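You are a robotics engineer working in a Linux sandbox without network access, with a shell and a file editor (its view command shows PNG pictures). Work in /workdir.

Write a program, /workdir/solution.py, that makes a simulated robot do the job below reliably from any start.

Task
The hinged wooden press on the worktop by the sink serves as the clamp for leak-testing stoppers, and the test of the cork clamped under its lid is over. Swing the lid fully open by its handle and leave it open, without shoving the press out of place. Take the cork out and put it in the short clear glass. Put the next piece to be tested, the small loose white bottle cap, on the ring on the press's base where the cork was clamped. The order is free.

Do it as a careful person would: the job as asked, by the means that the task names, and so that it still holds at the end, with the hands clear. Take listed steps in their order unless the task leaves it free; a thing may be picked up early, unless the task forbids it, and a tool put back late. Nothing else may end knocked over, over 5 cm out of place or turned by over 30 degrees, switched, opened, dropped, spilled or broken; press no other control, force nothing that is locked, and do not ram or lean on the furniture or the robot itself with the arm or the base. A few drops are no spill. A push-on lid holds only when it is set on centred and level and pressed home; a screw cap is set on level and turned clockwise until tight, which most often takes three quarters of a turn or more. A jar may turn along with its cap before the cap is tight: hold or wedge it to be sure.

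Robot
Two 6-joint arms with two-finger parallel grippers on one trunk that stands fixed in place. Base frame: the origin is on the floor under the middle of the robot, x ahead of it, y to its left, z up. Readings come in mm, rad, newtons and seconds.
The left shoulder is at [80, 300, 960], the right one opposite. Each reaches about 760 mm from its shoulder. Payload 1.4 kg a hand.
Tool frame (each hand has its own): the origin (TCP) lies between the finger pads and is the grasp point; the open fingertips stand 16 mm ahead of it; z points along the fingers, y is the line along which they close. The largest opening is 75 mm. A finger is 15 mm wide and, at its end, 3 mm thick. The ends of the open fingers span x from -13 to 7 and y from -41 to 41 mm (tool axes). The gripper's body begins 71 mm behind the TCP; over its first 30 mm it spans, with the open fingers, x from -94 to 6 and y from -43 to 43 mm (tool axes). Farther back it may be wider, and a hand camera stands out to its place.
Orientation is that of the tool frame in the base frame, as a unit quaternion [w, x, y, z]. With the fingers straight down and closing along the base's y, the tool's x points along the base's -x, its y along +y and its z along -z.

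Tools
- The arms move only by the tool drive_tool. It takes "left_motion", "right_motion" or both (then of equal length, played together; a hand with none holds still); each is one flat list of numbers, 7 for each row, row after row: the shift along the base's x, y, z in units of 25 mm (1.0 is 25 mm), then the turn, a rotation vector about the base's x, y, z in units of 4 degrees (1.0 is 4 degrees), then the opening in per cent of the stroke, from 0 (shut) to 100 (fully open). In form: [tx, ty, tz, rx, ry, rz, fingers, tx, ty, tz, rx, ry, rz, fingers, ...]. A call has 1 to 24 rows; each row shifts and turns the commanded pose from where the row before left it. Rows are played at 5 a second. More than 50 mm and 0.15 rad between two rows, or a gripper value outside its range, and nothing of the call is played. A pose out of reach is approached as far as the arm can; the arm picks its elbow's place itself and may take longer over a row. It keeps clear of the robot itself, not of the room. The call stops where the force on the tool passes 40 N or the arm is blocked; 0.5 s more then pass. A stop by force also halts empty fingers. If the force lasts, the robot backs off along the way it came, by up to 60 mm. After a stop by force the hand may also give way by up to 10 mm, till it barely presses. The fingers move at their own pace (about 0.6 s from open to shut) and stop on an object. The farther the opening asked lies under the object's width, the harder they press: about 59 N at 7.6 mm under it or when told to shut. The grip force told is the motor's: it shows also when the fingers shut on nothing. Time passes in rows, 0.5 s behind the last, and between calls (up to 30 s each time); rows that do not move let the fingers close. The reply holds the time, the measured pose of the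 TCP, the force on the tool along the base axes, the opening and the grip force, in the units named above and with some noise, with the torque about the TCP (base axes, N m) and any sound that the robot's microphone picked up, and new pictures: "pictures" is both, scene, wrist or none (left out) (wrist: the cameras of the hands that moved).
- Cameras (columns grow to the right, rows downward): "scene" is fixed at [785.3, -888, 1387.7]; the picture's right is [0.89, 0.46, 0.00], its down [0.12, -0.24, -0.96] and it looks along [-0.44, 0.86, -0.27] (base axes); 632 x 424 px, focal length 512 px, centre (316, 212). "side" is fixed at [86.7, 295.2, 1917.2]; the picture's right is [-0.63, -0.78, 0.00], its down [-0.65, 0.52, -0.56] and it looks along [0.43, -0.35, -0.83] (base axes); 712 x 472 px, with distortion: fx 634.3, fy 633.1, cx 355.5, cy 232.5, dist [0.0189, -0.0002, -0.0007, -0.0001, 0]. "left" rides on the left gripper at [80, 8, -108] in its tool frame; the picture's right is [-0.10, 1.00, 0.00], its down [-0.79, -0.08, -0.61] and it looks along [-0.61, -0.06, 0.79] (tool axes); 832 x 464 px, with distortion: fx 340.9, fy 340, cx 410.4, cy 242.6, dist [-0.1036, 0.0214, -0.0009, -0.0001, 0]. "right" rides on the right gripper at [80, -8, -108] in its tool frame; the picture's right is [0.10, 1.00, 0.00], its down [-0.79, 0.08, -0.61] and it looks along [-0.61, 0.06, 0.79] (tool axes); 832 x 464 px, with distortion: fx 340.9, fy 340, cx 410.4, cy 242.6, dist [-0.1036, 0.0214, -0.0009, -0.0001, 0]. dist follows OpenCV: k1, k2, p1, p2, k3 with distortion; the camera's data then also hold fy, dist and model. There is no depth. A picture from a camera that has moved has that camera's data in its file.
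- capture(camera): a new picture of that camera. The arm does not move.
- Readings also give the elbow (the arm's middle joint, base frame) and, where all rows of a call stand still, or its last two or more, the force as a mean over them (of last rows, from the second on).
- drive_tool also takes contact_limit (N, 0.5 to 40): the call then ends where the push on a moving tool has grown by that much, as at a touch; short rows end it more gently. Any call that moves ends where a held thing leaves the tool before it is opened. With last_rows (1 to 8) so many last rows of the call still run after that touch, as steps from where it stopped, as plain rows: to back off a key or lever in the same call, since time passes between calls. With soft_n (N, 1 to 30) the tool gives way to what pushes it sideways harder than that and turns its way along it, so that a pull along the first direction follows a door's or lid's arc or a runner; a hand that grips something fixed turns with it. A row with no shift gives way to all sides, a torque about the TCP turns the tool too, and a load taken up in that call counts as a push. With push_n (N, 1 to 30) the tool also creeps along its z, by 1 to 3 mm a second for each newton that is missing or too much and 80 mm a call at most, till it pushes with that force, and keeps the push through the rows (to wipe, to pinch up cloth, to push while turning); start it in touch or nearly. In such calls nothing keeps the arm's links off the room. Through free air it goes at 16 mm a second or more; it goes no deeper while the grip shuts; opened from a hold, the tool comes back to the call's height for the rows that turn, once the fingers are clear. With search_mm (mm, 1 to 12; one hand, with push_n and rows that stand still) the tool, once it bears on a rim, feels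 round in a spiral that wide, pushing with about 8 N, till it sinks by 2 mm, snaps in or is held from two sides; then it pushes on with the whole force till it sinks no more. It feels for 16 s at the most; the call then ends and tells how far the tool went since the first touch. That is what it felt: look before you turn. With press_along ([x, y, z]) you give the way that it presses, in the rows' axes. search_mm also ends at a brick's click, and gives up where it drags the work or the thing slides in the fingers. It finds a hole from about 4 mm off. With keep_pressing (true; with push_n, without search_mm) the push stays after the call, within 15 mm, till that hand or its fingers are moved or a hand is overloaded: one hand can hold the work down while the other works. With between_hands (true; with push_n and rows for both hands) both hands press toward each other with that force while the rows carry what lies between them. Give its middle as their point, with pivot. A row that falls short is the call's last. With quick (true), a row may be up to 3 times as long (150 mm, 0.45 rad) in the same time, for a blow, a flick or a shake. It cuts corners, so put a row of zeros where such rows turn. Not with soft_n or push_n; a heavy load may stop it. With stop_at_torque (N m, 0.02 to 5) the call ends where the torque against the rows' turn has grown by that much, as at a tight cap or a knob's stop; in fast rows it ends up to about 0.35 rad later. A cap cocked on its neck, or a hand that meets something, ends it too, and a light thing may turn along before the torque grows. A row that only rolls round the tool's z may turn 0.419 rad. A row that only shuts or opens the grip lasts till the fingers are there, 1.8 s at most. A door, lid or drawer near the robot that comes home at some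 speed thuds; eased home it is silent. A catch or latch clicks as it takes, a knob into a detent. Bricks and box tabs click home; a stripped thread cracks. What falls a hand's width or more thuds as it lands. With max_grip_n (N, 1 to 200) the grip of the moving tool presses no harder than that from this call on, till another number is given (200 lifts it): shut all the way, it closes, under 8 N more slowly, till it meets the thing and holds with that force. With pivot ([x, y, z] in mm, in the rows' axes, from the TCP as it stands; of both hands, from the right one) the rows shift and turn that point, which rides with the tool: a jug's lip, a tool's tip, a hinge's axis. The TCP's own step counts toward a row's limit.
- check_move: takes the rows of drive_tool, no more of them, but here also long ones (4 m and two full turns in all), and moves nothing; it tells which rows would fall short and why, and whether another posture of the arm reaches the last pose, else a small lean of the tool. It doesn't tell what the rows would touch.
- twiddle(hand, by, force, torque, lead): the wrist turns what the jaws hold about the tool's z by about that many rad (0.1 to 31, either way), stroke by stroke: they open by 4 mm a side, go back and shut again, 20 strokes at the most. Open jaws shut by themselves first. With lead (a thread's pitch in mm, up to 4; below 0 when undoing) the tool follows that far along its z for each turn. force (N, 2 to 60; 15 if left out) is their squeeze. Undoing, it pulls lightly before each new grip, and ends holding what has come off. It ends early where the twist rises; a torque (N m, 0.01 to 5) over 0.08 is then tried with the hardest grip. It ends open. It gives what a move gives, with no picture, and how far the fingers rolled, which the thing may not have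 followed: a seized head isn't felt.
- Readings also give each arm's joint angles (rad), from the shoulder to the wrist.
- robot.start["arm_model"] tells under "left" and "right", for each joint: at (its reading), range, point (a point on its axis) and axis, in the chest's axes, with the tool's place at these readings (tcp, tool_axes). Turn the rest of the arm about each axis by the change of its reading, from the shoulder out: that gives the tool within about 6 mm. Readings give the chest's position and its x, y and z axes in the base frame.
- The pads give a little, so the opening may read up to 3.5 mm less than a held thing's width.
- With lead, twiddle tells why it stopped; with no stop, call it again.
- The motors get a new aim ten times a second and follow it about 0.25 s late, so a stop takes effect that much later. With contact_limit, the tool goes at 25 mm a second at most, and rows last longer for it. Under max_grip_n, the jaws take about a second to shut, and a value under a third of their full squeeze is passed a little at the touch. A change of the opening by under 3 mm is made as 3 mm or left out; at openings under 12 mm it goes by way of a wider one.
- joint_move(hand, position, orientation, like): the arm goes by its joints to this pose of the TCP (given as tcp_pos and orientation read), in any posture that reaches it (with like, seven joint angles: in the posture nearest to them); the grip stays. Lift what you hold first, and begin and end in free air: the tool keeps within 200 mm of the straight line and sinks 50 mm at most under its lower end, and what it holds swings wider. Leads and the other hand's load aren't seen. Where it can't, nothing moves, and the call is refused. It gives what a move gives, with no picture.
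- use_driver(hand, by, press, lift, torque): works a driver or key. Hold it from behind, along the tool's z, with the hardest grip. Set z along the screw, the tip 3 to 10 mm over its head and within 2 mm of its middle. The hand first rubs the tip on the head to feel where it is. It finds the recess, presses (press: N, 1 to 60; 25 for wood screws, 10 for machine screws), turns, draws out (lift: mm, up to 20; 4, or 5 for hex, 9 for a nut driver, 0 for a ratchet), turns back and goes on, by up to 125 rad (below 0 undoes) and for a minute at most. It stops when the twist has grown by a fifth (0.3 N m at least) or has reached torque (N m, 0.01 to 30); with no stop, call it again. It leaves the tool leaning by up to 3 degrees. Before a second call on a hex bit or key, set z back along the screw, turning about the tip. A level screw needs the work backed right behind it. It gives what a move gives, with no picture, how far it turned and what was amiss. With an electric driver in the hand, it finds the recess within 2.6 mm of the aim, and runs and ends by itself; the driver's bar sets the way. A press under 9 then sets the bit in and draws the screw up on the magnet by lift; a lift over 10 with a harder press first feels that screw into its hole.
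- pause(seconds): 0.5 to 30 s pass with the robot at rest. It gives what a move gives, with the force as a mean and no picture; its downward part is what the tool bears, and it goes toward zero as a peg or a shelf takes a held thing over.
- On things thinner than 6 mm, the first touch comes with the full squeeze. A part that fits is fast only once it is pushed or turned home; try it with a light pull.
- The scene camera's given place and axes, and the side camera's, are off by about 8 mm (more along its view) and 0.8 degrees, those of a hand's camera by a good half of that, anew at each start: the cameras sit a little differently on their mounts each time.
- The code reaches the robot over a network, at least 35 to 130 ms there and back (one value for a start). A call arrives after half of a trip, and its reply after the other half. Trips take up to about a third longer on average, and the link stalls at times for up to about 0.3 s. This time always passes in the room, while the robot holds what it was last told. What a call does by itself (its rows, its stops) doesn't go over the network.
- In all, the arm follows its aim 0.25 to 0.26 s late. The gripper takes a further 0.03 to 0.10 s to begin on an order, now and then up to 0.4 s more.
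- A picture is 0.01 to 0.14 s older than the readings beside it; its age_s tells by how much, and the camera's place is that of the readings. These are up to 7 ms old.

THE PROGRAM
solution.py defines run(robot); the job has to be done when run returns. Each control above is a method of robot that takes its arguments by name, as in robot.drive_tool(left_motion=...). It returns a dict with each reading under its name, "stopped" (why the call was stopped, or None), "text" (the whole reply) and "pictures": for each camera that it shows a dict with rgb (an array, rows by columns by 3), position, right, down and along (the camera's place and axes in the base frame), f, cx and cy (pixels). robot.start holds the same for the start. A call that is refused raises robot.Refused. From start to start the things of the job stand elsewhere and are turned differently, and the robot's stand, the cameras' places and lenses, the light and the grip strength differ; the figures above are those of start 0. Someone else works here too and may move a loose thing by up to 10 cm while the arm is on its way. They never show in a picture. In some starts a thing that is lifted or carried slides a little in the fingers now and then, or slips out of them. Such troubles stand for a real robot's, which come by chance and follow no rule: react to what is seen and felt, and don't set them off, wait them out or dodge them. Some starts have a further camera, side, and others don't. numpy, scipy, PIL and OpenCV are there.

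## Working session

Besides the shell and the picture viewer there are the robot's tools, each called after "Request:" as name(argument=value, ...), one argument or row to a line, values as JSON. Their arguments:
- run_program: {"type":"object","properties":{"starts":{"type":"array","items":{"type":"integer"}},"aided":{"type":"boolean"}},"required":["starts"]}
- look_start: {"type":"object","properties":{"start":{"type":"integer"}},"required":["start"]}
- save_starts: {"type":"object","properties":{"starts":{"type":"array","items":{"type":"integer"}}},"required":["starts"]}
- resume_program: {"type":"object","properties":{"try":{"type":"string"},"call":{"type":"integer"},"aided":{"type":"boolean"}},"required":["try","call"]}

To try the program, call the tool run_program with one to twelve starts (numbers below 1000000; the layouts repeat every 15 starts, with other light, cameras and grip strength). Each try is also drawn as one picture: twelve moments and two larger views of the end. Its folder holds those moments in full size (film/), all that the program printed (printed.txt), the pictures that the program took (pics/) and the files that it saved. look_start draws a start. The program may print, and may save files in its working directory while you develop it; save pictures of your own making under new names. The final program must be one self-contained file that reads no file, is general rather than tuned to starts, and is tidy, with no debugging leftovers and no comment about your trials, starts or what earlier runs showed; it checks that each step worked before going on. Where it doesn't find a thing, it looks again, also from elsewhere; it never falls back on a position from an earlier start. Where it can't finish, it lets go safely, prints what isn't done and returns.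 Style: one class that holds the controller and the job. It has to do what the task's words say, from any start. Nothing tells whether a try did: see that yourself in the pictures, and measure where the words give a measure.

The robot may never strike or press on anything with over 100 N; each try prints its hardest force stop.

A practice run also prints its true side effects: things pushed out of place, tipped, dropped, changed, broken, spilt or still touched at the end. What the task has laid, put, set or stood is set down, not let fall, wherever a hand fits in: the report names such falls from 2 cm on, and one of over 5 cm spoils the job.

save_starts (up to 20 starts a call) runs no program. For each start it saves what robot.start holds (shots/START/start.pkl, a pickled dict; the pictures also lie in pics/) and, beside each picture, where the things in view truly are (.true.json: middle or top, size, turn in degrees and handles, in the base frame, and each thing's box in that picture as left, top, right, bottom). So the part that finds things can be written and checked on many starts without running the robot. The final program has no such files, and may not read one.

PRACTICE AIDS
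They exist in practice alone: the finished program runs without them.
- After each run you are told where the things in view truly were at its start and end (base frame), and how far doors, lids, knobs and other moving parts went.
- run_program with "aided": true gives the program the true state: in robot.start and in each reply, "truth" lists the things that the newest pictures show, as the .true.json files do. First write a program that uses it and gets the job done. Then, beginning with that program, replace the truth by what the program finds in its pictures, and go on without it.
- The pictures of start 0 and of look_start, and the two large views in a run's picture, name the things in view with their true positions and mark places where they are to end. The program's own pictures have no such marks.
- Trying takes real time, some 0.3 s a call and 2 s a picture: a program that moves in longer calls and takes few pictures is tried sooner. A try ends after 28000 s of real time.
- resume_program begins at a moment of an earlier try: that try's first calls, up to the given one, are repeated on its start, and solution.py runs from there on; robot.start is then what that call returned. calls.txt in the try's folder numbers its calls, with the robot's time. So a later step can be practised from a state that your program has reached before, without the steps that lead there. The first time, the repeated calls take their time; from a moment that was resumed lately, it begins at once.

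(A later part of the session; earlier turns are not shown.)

```bash
cd /workdir; ls; ls dev; wc -l src/*; cat dev/build.sh; cat src/a_geometry.py
```

```text
dev
dev_list.py
pics
runs
shots
solution.py
src
start0
build.sh
cands.pkl
cands2.pkl
drop.py
endglass.py
err.pkl
exp1.py
fing.py
fit2.py
fitdims.py
geo.py
head.py
kin.py
lib.py
m1.png
m2.png
mont.py
show.py
src_v1
src_v2
sub.py
summ.py
sw.py
t1.py
t10.py
t11.py
t12.py
t13.py
t14.py
t15.py
t16.py
t17.py
t18.py
t19.py
t2.py
t20.py
t21.py
t22.py
t23.py
t24.py
t25.py
t3.py
t4.py
t5.py
t6.py
t7.py
t8.py
t9.py
tips.py
tr.sh
wrap.py
  261 src/a_geometry.py
  218 src/b_view.py
   97 src/c_arm.py
  660 src/d_job.py
 1236 total
#!/bin/bash
cd /workdir; cat src/*.py > solution.py
for f in "$@"; do cat dev/$f.py >> solution.py; done
python3 -c "import ast;ast.parse(open('solution.py').read())"
"""Swing the press open, move its cork into the glass and set the white cap on the ring.

Things are found by laying their outlines over the pictures. Lengths are in mm, angles in
degrees, and poses are 4 x 4 matrices in the robot's base frame.
"""
import contextlib
import copy
import itertools
from collections import namedtuple
from functools import partial

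import cv2
import numpy as np
from scipy.interpolate import interp1d
from scipy.spatial.transform import Rotation

X, Y, Z = np.eye(3)
HANDS = ("left", "right")
WORKTOP = 920.0
WORK_AREA = np.array([(325, -620), (760, 620)])

# The press's frame lies on the worktop under the middle of the hinge, x towards the handle.
# The lid's frame lies in the hinge. A box is (low corner, high corner, radius of its edges).
BOARD = ((24, -59, 0), (282, 59, 28), 2)
BRACKET = (((-16, -60, 0), (26.5, 60, 35), 2), ((-16, 61, 0), (27, 69, 56), 3),
           ((-16, -69, 0), (27, -61, 56), 3))
LID = ((3, -59.5, 1), (171, 59.5, 21.5), 2)
HANDLE = ((167, -13, 4.5), (290, 13, 21.5), 3)
HINGE = np.array([0.0, 0.0, 36.0])
RING, RING_RADIUS = np.array([92.0, 0.0, 28.0]), 42.0
SPARE_SPOT = np.array([190.0, 0.0, 28.0])
LID_ON_CORK, LID_OPEN = 14.5, 112.0

# Round things have their frame in the middle, z along the axis.
Round = namedtuple("Round", "name foot_radius top_radius height")
CORK = Round("cork", 12.0, 10.0, 30.0)
CAP = Round("cap", 16.0, 16.0, 16.0)
GLASS = Round("glass", 31.0, 34.5, 75.0)
GLASS_FLOOR = 9.0

# The two edges of a finger that its camera sees: tool x, y outward from the pad, tool z.
FINGER_FRONT = np.array([(5.5, 0, 16), (5.5, 2.9, 15.8), (5.2, 4.7, 5), (4.8, 7.5, -8),
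                         (5.5, 11.8, -22), (5.2, 18.5, -36), (6.5, 22.1, -50)])
FINGER_BACK = np.array([(-8.9, 0.6, 15), (-17, 0.5, 5), (-27.9, 1, -8), (-41.7, 2, -22),
                        (-52.9, 2.5, -36)])
FINGERTIP, FINGER_CORNER = np.array([-2.0, 0.0, 12.0]), FINGER_FRONT[0]
STROKE, PICK_OPENING, HANDLE_OPENING = 75.0, 60.0, 46.0
HANDLE_GRIP, CARRY_GRIP = 4, 20  # newtons

# Shares of an outline that meet edges in a picture.
GOOD_PRESS, SURE_PRESS, GOOD_THING, SURE_THING = 0.55, 0.68, 0.55, 0.7
ATTEMPTS = 7

# What an outline looks like: any step, wood against something else, a thin line, a dark inside.
STEP, WOOD, LINE, DARK = range(4)
Outline = namedtuple("Outline", "points tangents outward kinds")


def unit(v):
    return v / np.maximum(np.linalg.norm(v, axis=-1, keepdims=True), 1e-9)


def turn(degrees):
    """The matrix of a rotation vector, or a stack of them."""
    flat = Rotation.from_rotvec(np.reshape(degrees, (-1, 3)), degrees=True)
    return flat.as_matrix().reshape(np.shape(degrees) + (3,))


def about(axis, degrees):
    return turn(np.multiply.outer(degrees, axis))


UPRIGHT, LYING = [np.eye(3)], list(about(Z, np.arange(0, 360, 24)) @ about(Y, 90))


def turn_between(start, end):
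    """The rotation vector that takes one set of axes to another."""
    return Rotation.from_matrix(end @ np.swapaxes(start, -1, -2)).as_rotvec(degrees=True)


def squared(axes):
    """The true rotation nearest to rounded axes."""
    return Rotation.from_matrix(axes).as_matrix()


def bearing(vector):
    return np.degrees(np.arctan2(vector[..., 1], vector[..., 0]))


def pose(axes=np.eye(3), place=(0, 0, 0)):
    matrix = np.zeros(np.broadcast_shapes(np.shape(axes)[:-2], np.shape(place)[:-1]) + (4, 4))
    matrix[..., :3, :3], matrix[..., :3, 3], matrix[..., 3, 3] = axes, place, 1
    return matrix


def shifted(frame, by):
    return pose(frame[..., :3, :3], frame[..., :3, 3] + by)


def backed(tool, distance):
    """Tool poses drawn back along their fingers."""
    return tool @ pose(place=np.multiply.outer(distance, -Z))


def steps_between(poses):
    """The shifts and the turns that lead from each pose to the next."""
    return np.diff(poses[:, :3, 3], axis=0), turn_between(poses[:-1, :3, :3], poses[1:, :3, :3])


def to_world(frame, points):
    """Points of a frame in the base frame; a stack of frames gives a stack of point sets."""
    place = frame[:3, 3] if frame.ndim == 2 else frame[..., None, :3, 3]
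    return points @ np.swapaxes(frame[..., :3, :3], -1, -2) + place


def to_frame(frame, points):
    return to_world(np.linalg.inv(frame), points)


def grid(*axes):
    return np.stack(np.meshgrid(*axes, indexing="ij"), -1).reshape(-1, len(axes)).astype(float)


def search_spots(hint=None):
    """Spots on the worktop to look at, beginning around a hint if there is one."""
    spots = grid((430, 620), (250, -250, 80, -80, 420, -420), [WORKTOP])
    if hint is None:
        return spots
    return [np.r_[hint[:2], WORKTOP], *sorted(spots, key=lambda spot: np.linalg.norm(spot - hint))]


def leaning(heading, lean):
    """Tool axes with the fingers leaning from straight down towards a heading."""
    return about(Z, heading) @ about(-Y, lean) @ np.diag([-1.0, 1.0, -1.0])


def lid_frame(angle):
    return pose(about(-Y, angle), HINGE)


def press_boxes(angle):
    """The press's parts, each as (its frame in the press's, box)."""
    return ([(pose(), box) for box in (BOARD, *BRACKET)]
            + [(lid_frame(angle), box) for box in (LID, HANDLE)])


def box_distance(frame, box, points):
    low, high = np.array(box[0]), np.array(box[1])
    beyond = np.abs(to_frame(frame, points) - (low + high) / 2) - (high - low) / 2
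    return np.linalg.norm(np.maximum(beyond, 0), axis=-1) + np.minimum(beyond.max(-1), 0)


def glass_distance(frame, points):
    """How far points are from the glass's wall, inside or outside."""
    x, y, z = np.moveaxis(points - frame[:3, 3], -1, 0)
    radius = np.interp(z / GLASS.height, (-0.5, 0.5), (GLASS.foot_radius, GLASS.top_radius))
    return np.hypot(np.hypot(x, y) - radius, np.maximum(z - GLASS.height / 2, 0)) - 4


def half_height(thing, frame):
    """How far a round thing reaches below its middle."""
    upright = np.minimum(np.abs(frame[..., 2, 2]), 1)
    return upright * thing.height / 2 + np.sqrt(1 - upright ** 2) * thing.foot_radius


def ray_span(frame, box, eye, points):
    """Where the rays from the eye enter a box, with 1 at the points; infinite for a miss."""
    eye = to_frame(frame, eye)
    rays = to_frame(frame, points) - eye + 1e-9
    low, high = (np.array(box[0]) + 0.5 - eye) / rays, (np.array(box[1]) - 0.5 - eye) / rays
    enter, leave = np.minimum(low, high).max(-1), np.maximum(low, high).min(-1)
    return np.where(leave > np.maximum(enter, 0), enter, np.inf)


def join(outlines):
    return Outline(*(np.concatenate(field) for field in zip(*outlines)))


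def select(outline, which):
    return Outline(*(field[which] for field in outline))


def thinned(outline, count):
    return select(outline, slice(None, None, 1 + len(outline.kinds) // count))


def segment(start, end, outward, kind, spacing):
    count = max(2, round(np.linalg.norm(end - start) / spacing))
    shares = (np.arange(count)[:, None] + 0.5) / count
    return Outline(start + (end - start) * shares, np.tile(unit(end - start), (count, 1)),
                   np.tile(outward, (count, 1)), np.full(count, kind))


def circle(centre, radius, kind, count):
    angles = np.arange(count) * 2 * np.pi / count
    outward = np.c_[np.cos(angles), np.sin(angles), np.zeros(count)]
    return Outline(centre + radius * outward, np.cross(Z, outward), outward, np.full(count, kind))


def box_outline(frame, box, eye):
    """The edges of a rounded box that face the eye."""
    radius, axes = box[2], frame[:3, :3].T
    core = np.array([np.add(box[0], radius), np.subtract(box[1], radius)], float)
    pieces = []
    for along, first, second in itertools.product(range(3), (0, 1), (0, 1)):
        a, b = (along + 1) % 3, (along + 2) % 3
        ends = core.copy()
        ends[:, a], ends[:, b] = core[first, a], core[second, b]
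        ends = to_world(frame, ends)
        faces = np.array([axes[a] * (2 * first - 1), axes[b] * (2 * second - 1)])
        seen = np.sum(faces @ (eye - ends[0]) > radius)
        if not seen:
            continue
        outward = unit(faces.sum(0))
        if seen == 1:
            grazing = unit(np.cross(axes[along], eye - ends[0]))
            outward = grazing * np.sign(grazing @ outward)
        pieces.append(segment(*(ends + radius * outward), outward, WOOD if seen == 1 else STEP, 7))
    return join(pieces or [select(circle(Z, 1, STEP, 1), [])])


def press_outline(angle, eye):
    boxes = press_boxes(angle)
    parts = [box_outline(frame, box, eye) for frame, box in boxes]
    parts.append(circle(RING, RING_RADIUS, LINE, 40))
    owner = np.concatenate([np.full(len(part.kinds), i) for i, part in enumerate(parts)])
    outline = join(parts)
    spans = np.array([np.where(owner == i, np.inf, ray_span(frame, box, eye, outline.points))
                      for i, (frame, box) in enumerate(boxes)]).min(0)
    outline.kinds[(outline.kinds == WOOD) & np.isfinite(spans)] = STEP
    return select(outline, spans > 1)


def round_outline(thing, eye):
    """What the eye sees of a round thing; of the clear glass that is its rim."""
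    top = Z * thing.height / 2
    if thing is GLASS:
        return circle(top, thing.top_radius, LINE, 48)
    pieces = []
    for centre, radius in ((top, thing.top_radius), (-top, thing.foot_radius)):
        rim = circle(centre, radius, STEP, 32)
        wall_seen = np.sum(rim.outward * (eye - rim.points), 1) > 0
        pieces.append(select(rim, wall_seen | ((eye - centre) @ centre > 0)))
    spread = np.degrees(np.arccos(thing.foot_radius / max(np.hypot(*eye[:2]), thing.foot_radius)))
    for side in (-1, 1):
        outward = about(Z, bearing(eye) + side * spread) @ X
        pieces.append(segment(outward * thing.foot_radius - top, outward * thing.top_radius + top,
                              outward, STEP, 2.5))
    return join(pieces)


def finger_outline(opening):
    pieces = []
    for side in (-1, 1):
        for edge, outward in ((FINGER_FRONT, (0, side, 0.5)), (FINGER_BACK, (0, -side, 0))):
            line = (edge + Y * opening / 2) * (1, side, 1)
            pieces += [segment(a, b, np.array(outward, float), DARK, 1 if a[2] == 16 else 3)
                       for a, b in zip(line, line[1:])]
    return join(pieces)
```

```bash
cd /workdir; cat src/b_view.py
```

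```text
Match = namedtuple("Match", "frame view score seen")


class View:
    """A picture with its camera. A hand's view also knows the tool's pose and opening."""

    def __init__(self, picture):
        axes = np.c_[picture["right"], picture["down"], picture["along"]]
        self.camera = pose(squared(axes), picture["position"])
        self.focal = np.array([picture["f"], picture.get("fy", picture["f"])])
        self.centre = np.array([picture["cx"], picture["cy"]])
        self.lens = np.array(picture.get("dist", np.zeros(5)), float)
        self.hand = self.tool = self.read_tool = None
        self.unsure = np.array([5, 0.6, 0.6, 0.6])  # the camera's height and its aim
        self.rgb = np.asarray(picture["rgb"], np.float32)
        self.free = np.zeros(self.rgb.shape[:2], np.float32)
        self.free[3:-3, 3:-3] = 1
        self.fine, self.coarse = self.layers(0.8), self.layers(1.8)

    @property
    def eye(self):
        return self.camera[:3, 3]

    @property
    def pivot(self):
        """The point about which the camera's pose is uncertain."""
        return self.eye if self.tool is None else self.tool[:3, 3]

    def doubt(self, level, yaw):
        """The doubt about a thing's pose, with this camera's own, in the form that fit() takes."""
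        return np.r_[self.unsure[1:], level, level, self.unsure[0], yaw]

    def layers(self, blur):
        """Brightness, redness, yellowness and the brightness round about."""
        red, green, blue = cv2.split(cv2.GaussianBlur(self.rgb, (0, 0), blur) + 12)
        light = 0.35 * red + 0.5 * green + 0.15 * blue
        return cv2.merge([light, np.log(red / green), np.log(green / blue),
                          cv2.GaussianBlur(light, (0, 0), 5)])

    def mask_fingers(self, opening):
        finger = np.vstack([FINGER_FRONT, FINGER_BACK, [(7, 25, -62), (7, 20, -80), (-60, 0, -80)]])
        covers = [(finger + Y * opening / 2) * (1, side, 1) for side in (-1, 1)]
        covers.append(grid((-60, 7), (-45, 45), (-56, -80)))
        for cover in covers:
            hull = cv2.convexHull(self.project(to_world(self.tool, cover)).astype(np.int32))
            cv2.fillConvexPoly(self.free, hull, 0)
            cv2.polylines(self.free, [hull], True, 0, 7)

    def project(self, points):
        local = to_frame(self.camera, points)
        depth = np.maximum(local[..., 2], 1e-3)
        x, y = np.clip(local[..., 0] / depth, -3, 3), np.clip(local[..., 1] / depth, -3, 3)
        k1, k2, p1, p2, k3 = self.lens
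        square = x * x + y * y
        gain = 1 + square * (k1 + square * (k2 + square * k3)) + 2 * p1 * y + 2 * p2 * x
        bent = np.stack([x * gain + p2 * square, y * gain + p1 * square], -1)
        return bent * self.focal + self.centre

    @staticmethod
    def sample(image, pixels):
        """The image's values at an array of pixels of any shape."""
        count = pixels.size // 2
        spots = np.resize(pixels.astype(np.float32), (count // 1024 + 1, 1024, 2))
        values = cv2.remap(image, spots, None, cv2.INTER_LINEAR, borderMode=cv2.BORDER_REPLICATE)
        layers = image.shape[2:]
        return values.reshape(-1, *layers)[:count].reshape(pixels.shape[:-1] + layers)

    def shows(self, points):
        return self.sample(self.free, self.project(points)) > 0.5

    def brownness(self, points):
        """How much redder than the worktop the picture is at these points; 1 is plainly brown."""
        worktop = grid(*np.linspace(*WORK_AREA, 40).T, [WORKTOP])
        redness = self.coarse[..., 1]
        usual = self.sample(redness, self.project(worktop[self.shows(worktop)]))
        usual = np.median(usual if len(usual) > 30 else redness)
        return self.sample(np.clip((redness - usual) / 0.12, 0, 1) * self.free, self.project(points))

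    def trace(self, outline, frame):
        """An outline's pixels and its outward normals in the picture."""
        pixels, along, out = (self.project(to_world(frame, outline.points + 0.1 * way))
                              for way in (0, outline.tangents, outline.outward))
        normals = unit((along - pixels)[..., ::-1] * (1, -1))
        return pixels, normals * np.where(np.sum(normals * (out - pixels), -1) < 0, -1, 1)[..., None]

    def strength(self, layers, pixels, normals, kinds, gap):
        """How strongly the picture shows edges of these kinds; 1 is a plain one."""
        inner, middle, outer = (self.sample(layers, pixels + k * gap * normals) for k in (-1, 0, 1))
        light, red, yellow, _ = np.moveaxis(inner - outer, -1, 0)
        light = light / middle[..., 3]
        step = np.sqrt(light ** 2 + 6 * red ** 2 + 2 * yellow ** 2)
        sides = (np.stack([inner[..., 0], outer[..., 0]]) - middle[..., 0]) / middle[..., 3]
        line = np.maximum(sides.min(0), -sides.max(0))
        by_kind = (step / 0.2, step * np.clip(red / 0.04, 0, 1) / 0.12, line / 0.1, -light / 0.25)
        return np.maximum(np.choose(kinds, by_kind), 0)

    def edges(self, pixels, normals, kinds, spread):
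        """The likeliest edge near each pixel: its offset along the normal and its strength."""
        offsets = np.arange(-2.5 * spread - 1, 2.5 * spread + 1.1, 0.5)
        spots = pixels[:, None] + normals[:, None] * offsets[:, None]
        beside = normals[:, None, ::-1] * (1.5, -1.5)
        gap = np.where(kinds == LINE, 3.5, 1.5)[:, None, None]
        found = np.mean([self.strength(self.fine, spots + k * beside, normals[:, None],
                                       kinds[:, None], gap) for k in (-1, 0, 1)], 0)
        before, here, after = found[:, :-2], found[:, 1:-1], found[:, 2:]
        peaks = np.where((here >= before) & (here > after), here, 0)
        best = np.argmax(np.tanh(peaks / 2) * np.exp(-(offsets[1:-1] / spread) ** 2 / 2), 1)
        rows = np.arange(len(best))
        bend = np.minimum(before + after - 2 * here, -1e-6)[rows, best]
        nudge = np.clip((before - after)[rows, best] / bend, -1, 1) / 4
        return offsets[1:-1][best] + nudge, peaks[rows, best]

    def varied(self, frame, change):
        """This view turned about its pivot, and the frame shifted and turned about the vertical."""
        view, swing = copy.copy(self), turn(change[:3])
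        view.camera = pose(swing, self.pivot - swing @ self.pivot) @ self.camera
        return view, pose(about(Z, change[6]) @ frame[:3, :3], frame[:3, 3] + change[3:6])

    def visible(self, shape, frame):
        """The part of a shape's outline that lies in the open picture, and its share."""
        outline = shape(to_frame(frame, self.eye))
        free = self.shows(to_world(frame, outline.points))
        return select(outline, free), free.mean()

    def fit(self, shape, frame, doubt, change=np.zeros(7), spreads=(6, 4, 2.5, 1.5, 1, 1)):
        """Lay a shape (eye -> outline) on the picture's edges.

        doubt holds the standard deviations of the seven changes that varied() takes.
        """
        doubt = np.maximum(doubt, 1e-3)
        for spread in (*spreads, None):
            view, placed = self.varied(frame, change)
            outline, seen = view.visible(shape, placed)
            if len(outline.kinds) < 12:
                return Match(placed, view, 0.0, seen)
            pixels, normals = view.trace(outline, placed)
            offsets, strength = view.edges(pixels, normals, outline.kinds, spread or 1)
            trust = np.minimum(strength, 1) ** 2
            if spread is None:
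                return Match(placed, view, np.mean(trust * np.exp(-(offsets / 1.5) ** 2)), seen)
            slopes = []
            for nudge in np.eye(7) * 0.01:
                other, moved = self.varied(frame, change + nudge)
                motion = other.project(to_world(moved, outline.points)) - pixels
                slopes.append(np.sum(motion * normals, 1) / 0.01)
            slopes, step = np.array(slopes), np.zeros(7)
            for _ in range(4):
                misfit = (offsets - step @ slopes) / spread
                weighted = slopes * trust / (1 + misfit ** 2) ** 2 / (1.5 * spread) ** 2
                step = np.linalg.solve(weighted @ slopes.T + np.diag(doubt ** -2),
                                       weighted @ offsets - change / doubt ** 2)
            change = change + step

    def settle(self, shape, frame, doubt, tries=4):
        """The best fit from the most promising of many changes within the doubt."""
        outline, seen = self.visible(shape, frame)
        if len(outline.kinds) < 12:
            return Match(frame, self, 0.0, seen)
        outline = thinned(outline, 160)
        _, normals = self.trace(outline, frame)
        draws = np.random.default_rng(0).normal(size=(2500, 7))
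        changes = draws * doubt
        frames = pose(about(Z, changes[:, 6]) @ frame[:3, :3], frame[:3, 3] + changes[:, 3:6])
        points = to_world(frames, outline.points)
        pixels = self.project((points - self.pivot) @ turn(changes[:, :3]) + self.pivot)
        found = np.tanh(self.strength(self.coarse, pixels, normals, outline.kinds, 4) / 2)
        scores = np.mean(found * self.sample(self.free, pixels), 1) - 0.002 * np.sum(draws ** 2, 1)
        return likeliest(self.fit(shape, frame, doubt, changes[i])
                         for i in distinct_best(scores, pixels, 6, tries))

    def scan_round(self, thing, attitude, height, admits):
        """Promising poses of a round thing at a height, among the places that are admitted."""
        rays = grid(np.arange(-1.3, 1.3, 0.01), np.arange(-0.8, 0.8, 0.01), [1])
        rays = rays @ self.camera[:3, :3].T
        rays = rays[unit(rays)[:, 2] < -0.25]
        places = self.eye + rays * (height - self.eye[2]) / rays[:, 2:]
        near = np.linalg.norm(places - self.eye, axis=1) < 520
        places = places[near & self.shows(places) & admits(places)]
        frames = pose(about(Z, bearing(self.eye - places)) @ attitude, places)
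        outline = thinned(round_outline(thing, np.array([250, 0, self.eye[2] - height]) @ attitude), 40)
        pixels, normals = self.trace(outline, frames)
        free = self.sample(self.free, pixels)
        found = np.tanh(self.strength(self.coarse, pixels, normals, outline.kinds, 4))
        scores = np.sum(found * free, 1) / np.maximum(free.sum(1), 0.8 * free.shape[1])
        return frames[distinct_best(scores, pixels, 10, 5)]

    def scan_press(self, angle):
        """Promising poses of the press: redder just inside its outline than just outside."""
        middles = grid(*(np.arange(low, high, 12) for low, high in WORK_AREA.T), [WORKTOP])
        brown = self.brownness(middles[:, None] + grid((-20, 20), (-20, 20), [20])).max(1)
        middles = middles[brown >= min(0.3, brown.max())]
        reach = 15 * self.focal[0] / np.linalg.norm(middles - self.eye, axis=1)[:, None, None]
        frames, scores = [], []
        for axes in about(Z, np.arange(0, 360, 8)):
            places = middles - axes @ (140, 0, 0)
            outline = press_outline(angle, (self.eye - places.mean(0)) @ axes)
            frames.append(pose(axes, places))
            pixels, normals = self.trace(thinned(select(outline, outline.kinds == WOOD), 50), frames[-1])
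            inner, outer = (self.sample(self.coarse, pixels + k * reach * normals) for k in (-1, 1))
            scores.append(np.mean(np.tanh((inner - outer)[..., 1] / 0.08) * self.sample(self.free, pixels), 1))
        frames = np.concatenate(frames)
        corners = to_world(frames, grid(*np.transpose(BOARD[:2])))
        return frames[distinct_best(np.concatenate(scores), corners, 30, 4)]


def likeliest(matches):
    return max(matches, key=lambda match: match.score)


def distinct_best(scores, point_sets, apart, count):
    """The indices of the best scores whose point sets lie apart from each other."""
    left, chosen = np.argsort(-scores)[:3000], []
    while len(left) and len(chosen) < count:
        chosen.append(left[0])
        left = left[np.linalg.norm(point_sets[left] - point_sets[left[0]], axis=-1).mean(1) > apart]
    return chosen
```

```bash
cd /workdir; cat src/c_arm.py
```

```text
class Arm:
    """One arm's kinematics, for many poses at a time, and what is known of its joints' errors."""

    PLAY = np.array([0.17, 0.65, 0.5, 0.45, 0.3, 0.25])  # what friction holds each joint back by

    def __init__(self, start, hand):
        model = start["arm_model"][hand]
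        chest = pose(np.transpose(start["chest axes"]), start["chest position"])
        live = np.ptp(model["range"], axis=1) > 0
        self.rest = np.degrees(model["at"])[live]
        self.low, self.high = np.degrees(model["range"])[live].T
        self.points = to_world(chest, np.array(model["point"])[live])
        self.axes = unit(np.array(model["axis"])[live] @ chest[:3, :3].T)
        self.tool = chest @ pose(squared(np.transpose(model["tool_axes"])), model["tcp"])
        upper, fore = unit(np.diff(self.points[1:4], axis=0))
        self.low[2] = self.rest[2] - np.degrees(np.arccos(upper @ fore)) + 14  # a bent elbow
        self.offsets, self.covariance = np.zeros(6), np.eye(6) * 1.8 ** 2
        self.shift = np.zeros(3)  # makes both arms agree on where the press stands

    def heading(self, place):
        return bearing(place - self.points[0])

    def forward(self, joints):
        """The tool's poses, the joints' places, and how each joint shifts and turns the tool."""
        swing, shift = np.tile(np.eye(3), (len(joints), 1, 1)), self.shift
        points, axes = [], []
        for point, axis, angles in zip(self.points, self.axes, (joints - self.rest).T):
            points.append(swing @ point + shift)
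            axes.append(swing @ axis)
            swing = swing @ about(axis, angles)
            shift = points[-1] - swing @ point
        tools, points, axes = pose(swing, shift) @ self.tool, np.stack(points, 1), np.stack(axes, 1)
        slopes = np.dstack([np.radians(np.cross(axes, tools[:, None, :3, 3] - points)), axes])
        return tools, points, slopes

    def solve(self, goals):
        """Joint angles for poses, and how far they keep from their limits (-1 if out of reach)."""
        joints = np.tile(self.rest, (len(goals), 1))
        swing = self.heading(goals[:, :3, 3]) - self.heading(self.tool[:3, 3])
        joints[:, 0] += self.axes[0, 2] * swing
        joints[:, 1:] = (35, 85, 5, 90, 0)
        active, weights = np.arange(len(goals)), np.repeat([1, 3], 3)
        for _ in range(25):
            tools, _, slopes = self.forward(joints[active])
            slopes = slopes * weights
            miss = np.c_[goals[active, :3, 3] - tools[:, :3, 3],
                         turn_between(tools[:, :3, :3], goals[active, :3, :3])] * weights
            pull = (slopes @ miss[..., None])[..., 0]
            slopes[np.where(pull < 0, joints[active] <= self.low, joints[active] >= self.high)] = 0
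            step = np.linalg.solve(slopes @ slopes.transpose(0, 2, 1) + 0.02 * np.eye(6),
                                   slopes @ miss[..., None])[..., 0]
            step /= np.maximum(np.abs(step).max(1, keepdims=True) / 25, 1)
            joints[active] = np.clip(joints[active] + step, self.low, self.high)
            active = active[np.linalg.norm(miss, axis=1) > 0.3]
            if not len(active):
                break
        # Near full stretch small moves take large turns, so the elbow's slack counts for less.
        slack = np.minimum((joints - self.low) / (1, 1, 2.5, 1, 1, 1), self.high - joints).min(1)
        slack[active] = -1
        return joints, slack

    def posture(self, read):
        return self.solve(shifted(read, self.shift)[None])[0][0]

    def corrected(self, read):
        """Where the tool is when the motors tell this pose."""
        told, true = self.forward(self.posture(read) + np.outer((0, 1), self.offsets))[0]
        return true @ np.linalg.inv(told) @ shifted(read, self.shift)

    def telling_slopes(self, tool):
        """How the joints' errors change the tool's height and turn it, which pictures can tell."""
        return self.forward(self.solve(tool[None])[0])[2][0, :, 2:].T

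    def doubt(self, tool):
        slopes = self.telling_slopes(tool)
        return np.hypot(np.sqrt(np.diag(slopes @ self.covariance @ slopes.T)), (2.5, 0.6, 0.6, 0.6))

    def learn(self, tool, miss):
        """Take in by how much the tool was seen to be higher and turned: a Kalman filter's step."""
        slopes = self.telling_slopes(tool)
        noise = np.diag([2.5, 0.5, 0.5, 0.8]) ** 2
        shared = slopes @ self.covariance
        gain = np.linalg.solve(shared @ slopes.T + noise, shared).T
        self.offsets = self.offsets + gain @ miss
        self.covariance = self.covariance - gain @ shared + np.eye(6) * 0.08 ** 2

    def bulk(self, joints, opening):
        """Points on the fingers, and the middles and radii of balls that make up the rest."""
        tools, points, _ = self.forward(joints)
        edges = np.vstack([np.linspace(a, b, 4) for edge in (FINGER_FRONT[1:], FINGER_BACK)
                           for a, b in zip(edge, edge[1:])]) + Y * opening / 2
        body = np.vstack([grid((-86, -44, -2), (-38, 0, 38), [-80]), (45, 0, -112), (80, 0, -108)])
        balls = np.hstack([to_world(tools, body), points[:, 3:], points[:, 2:4].mean(1)[:, None]])
        radii = np.r_[np.full(9, 10), 14, 17, np.full(4, 38)]
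        return to_world(tools, np.vstack([edges, edges * (1, -1, 1)])), balls, radii
```

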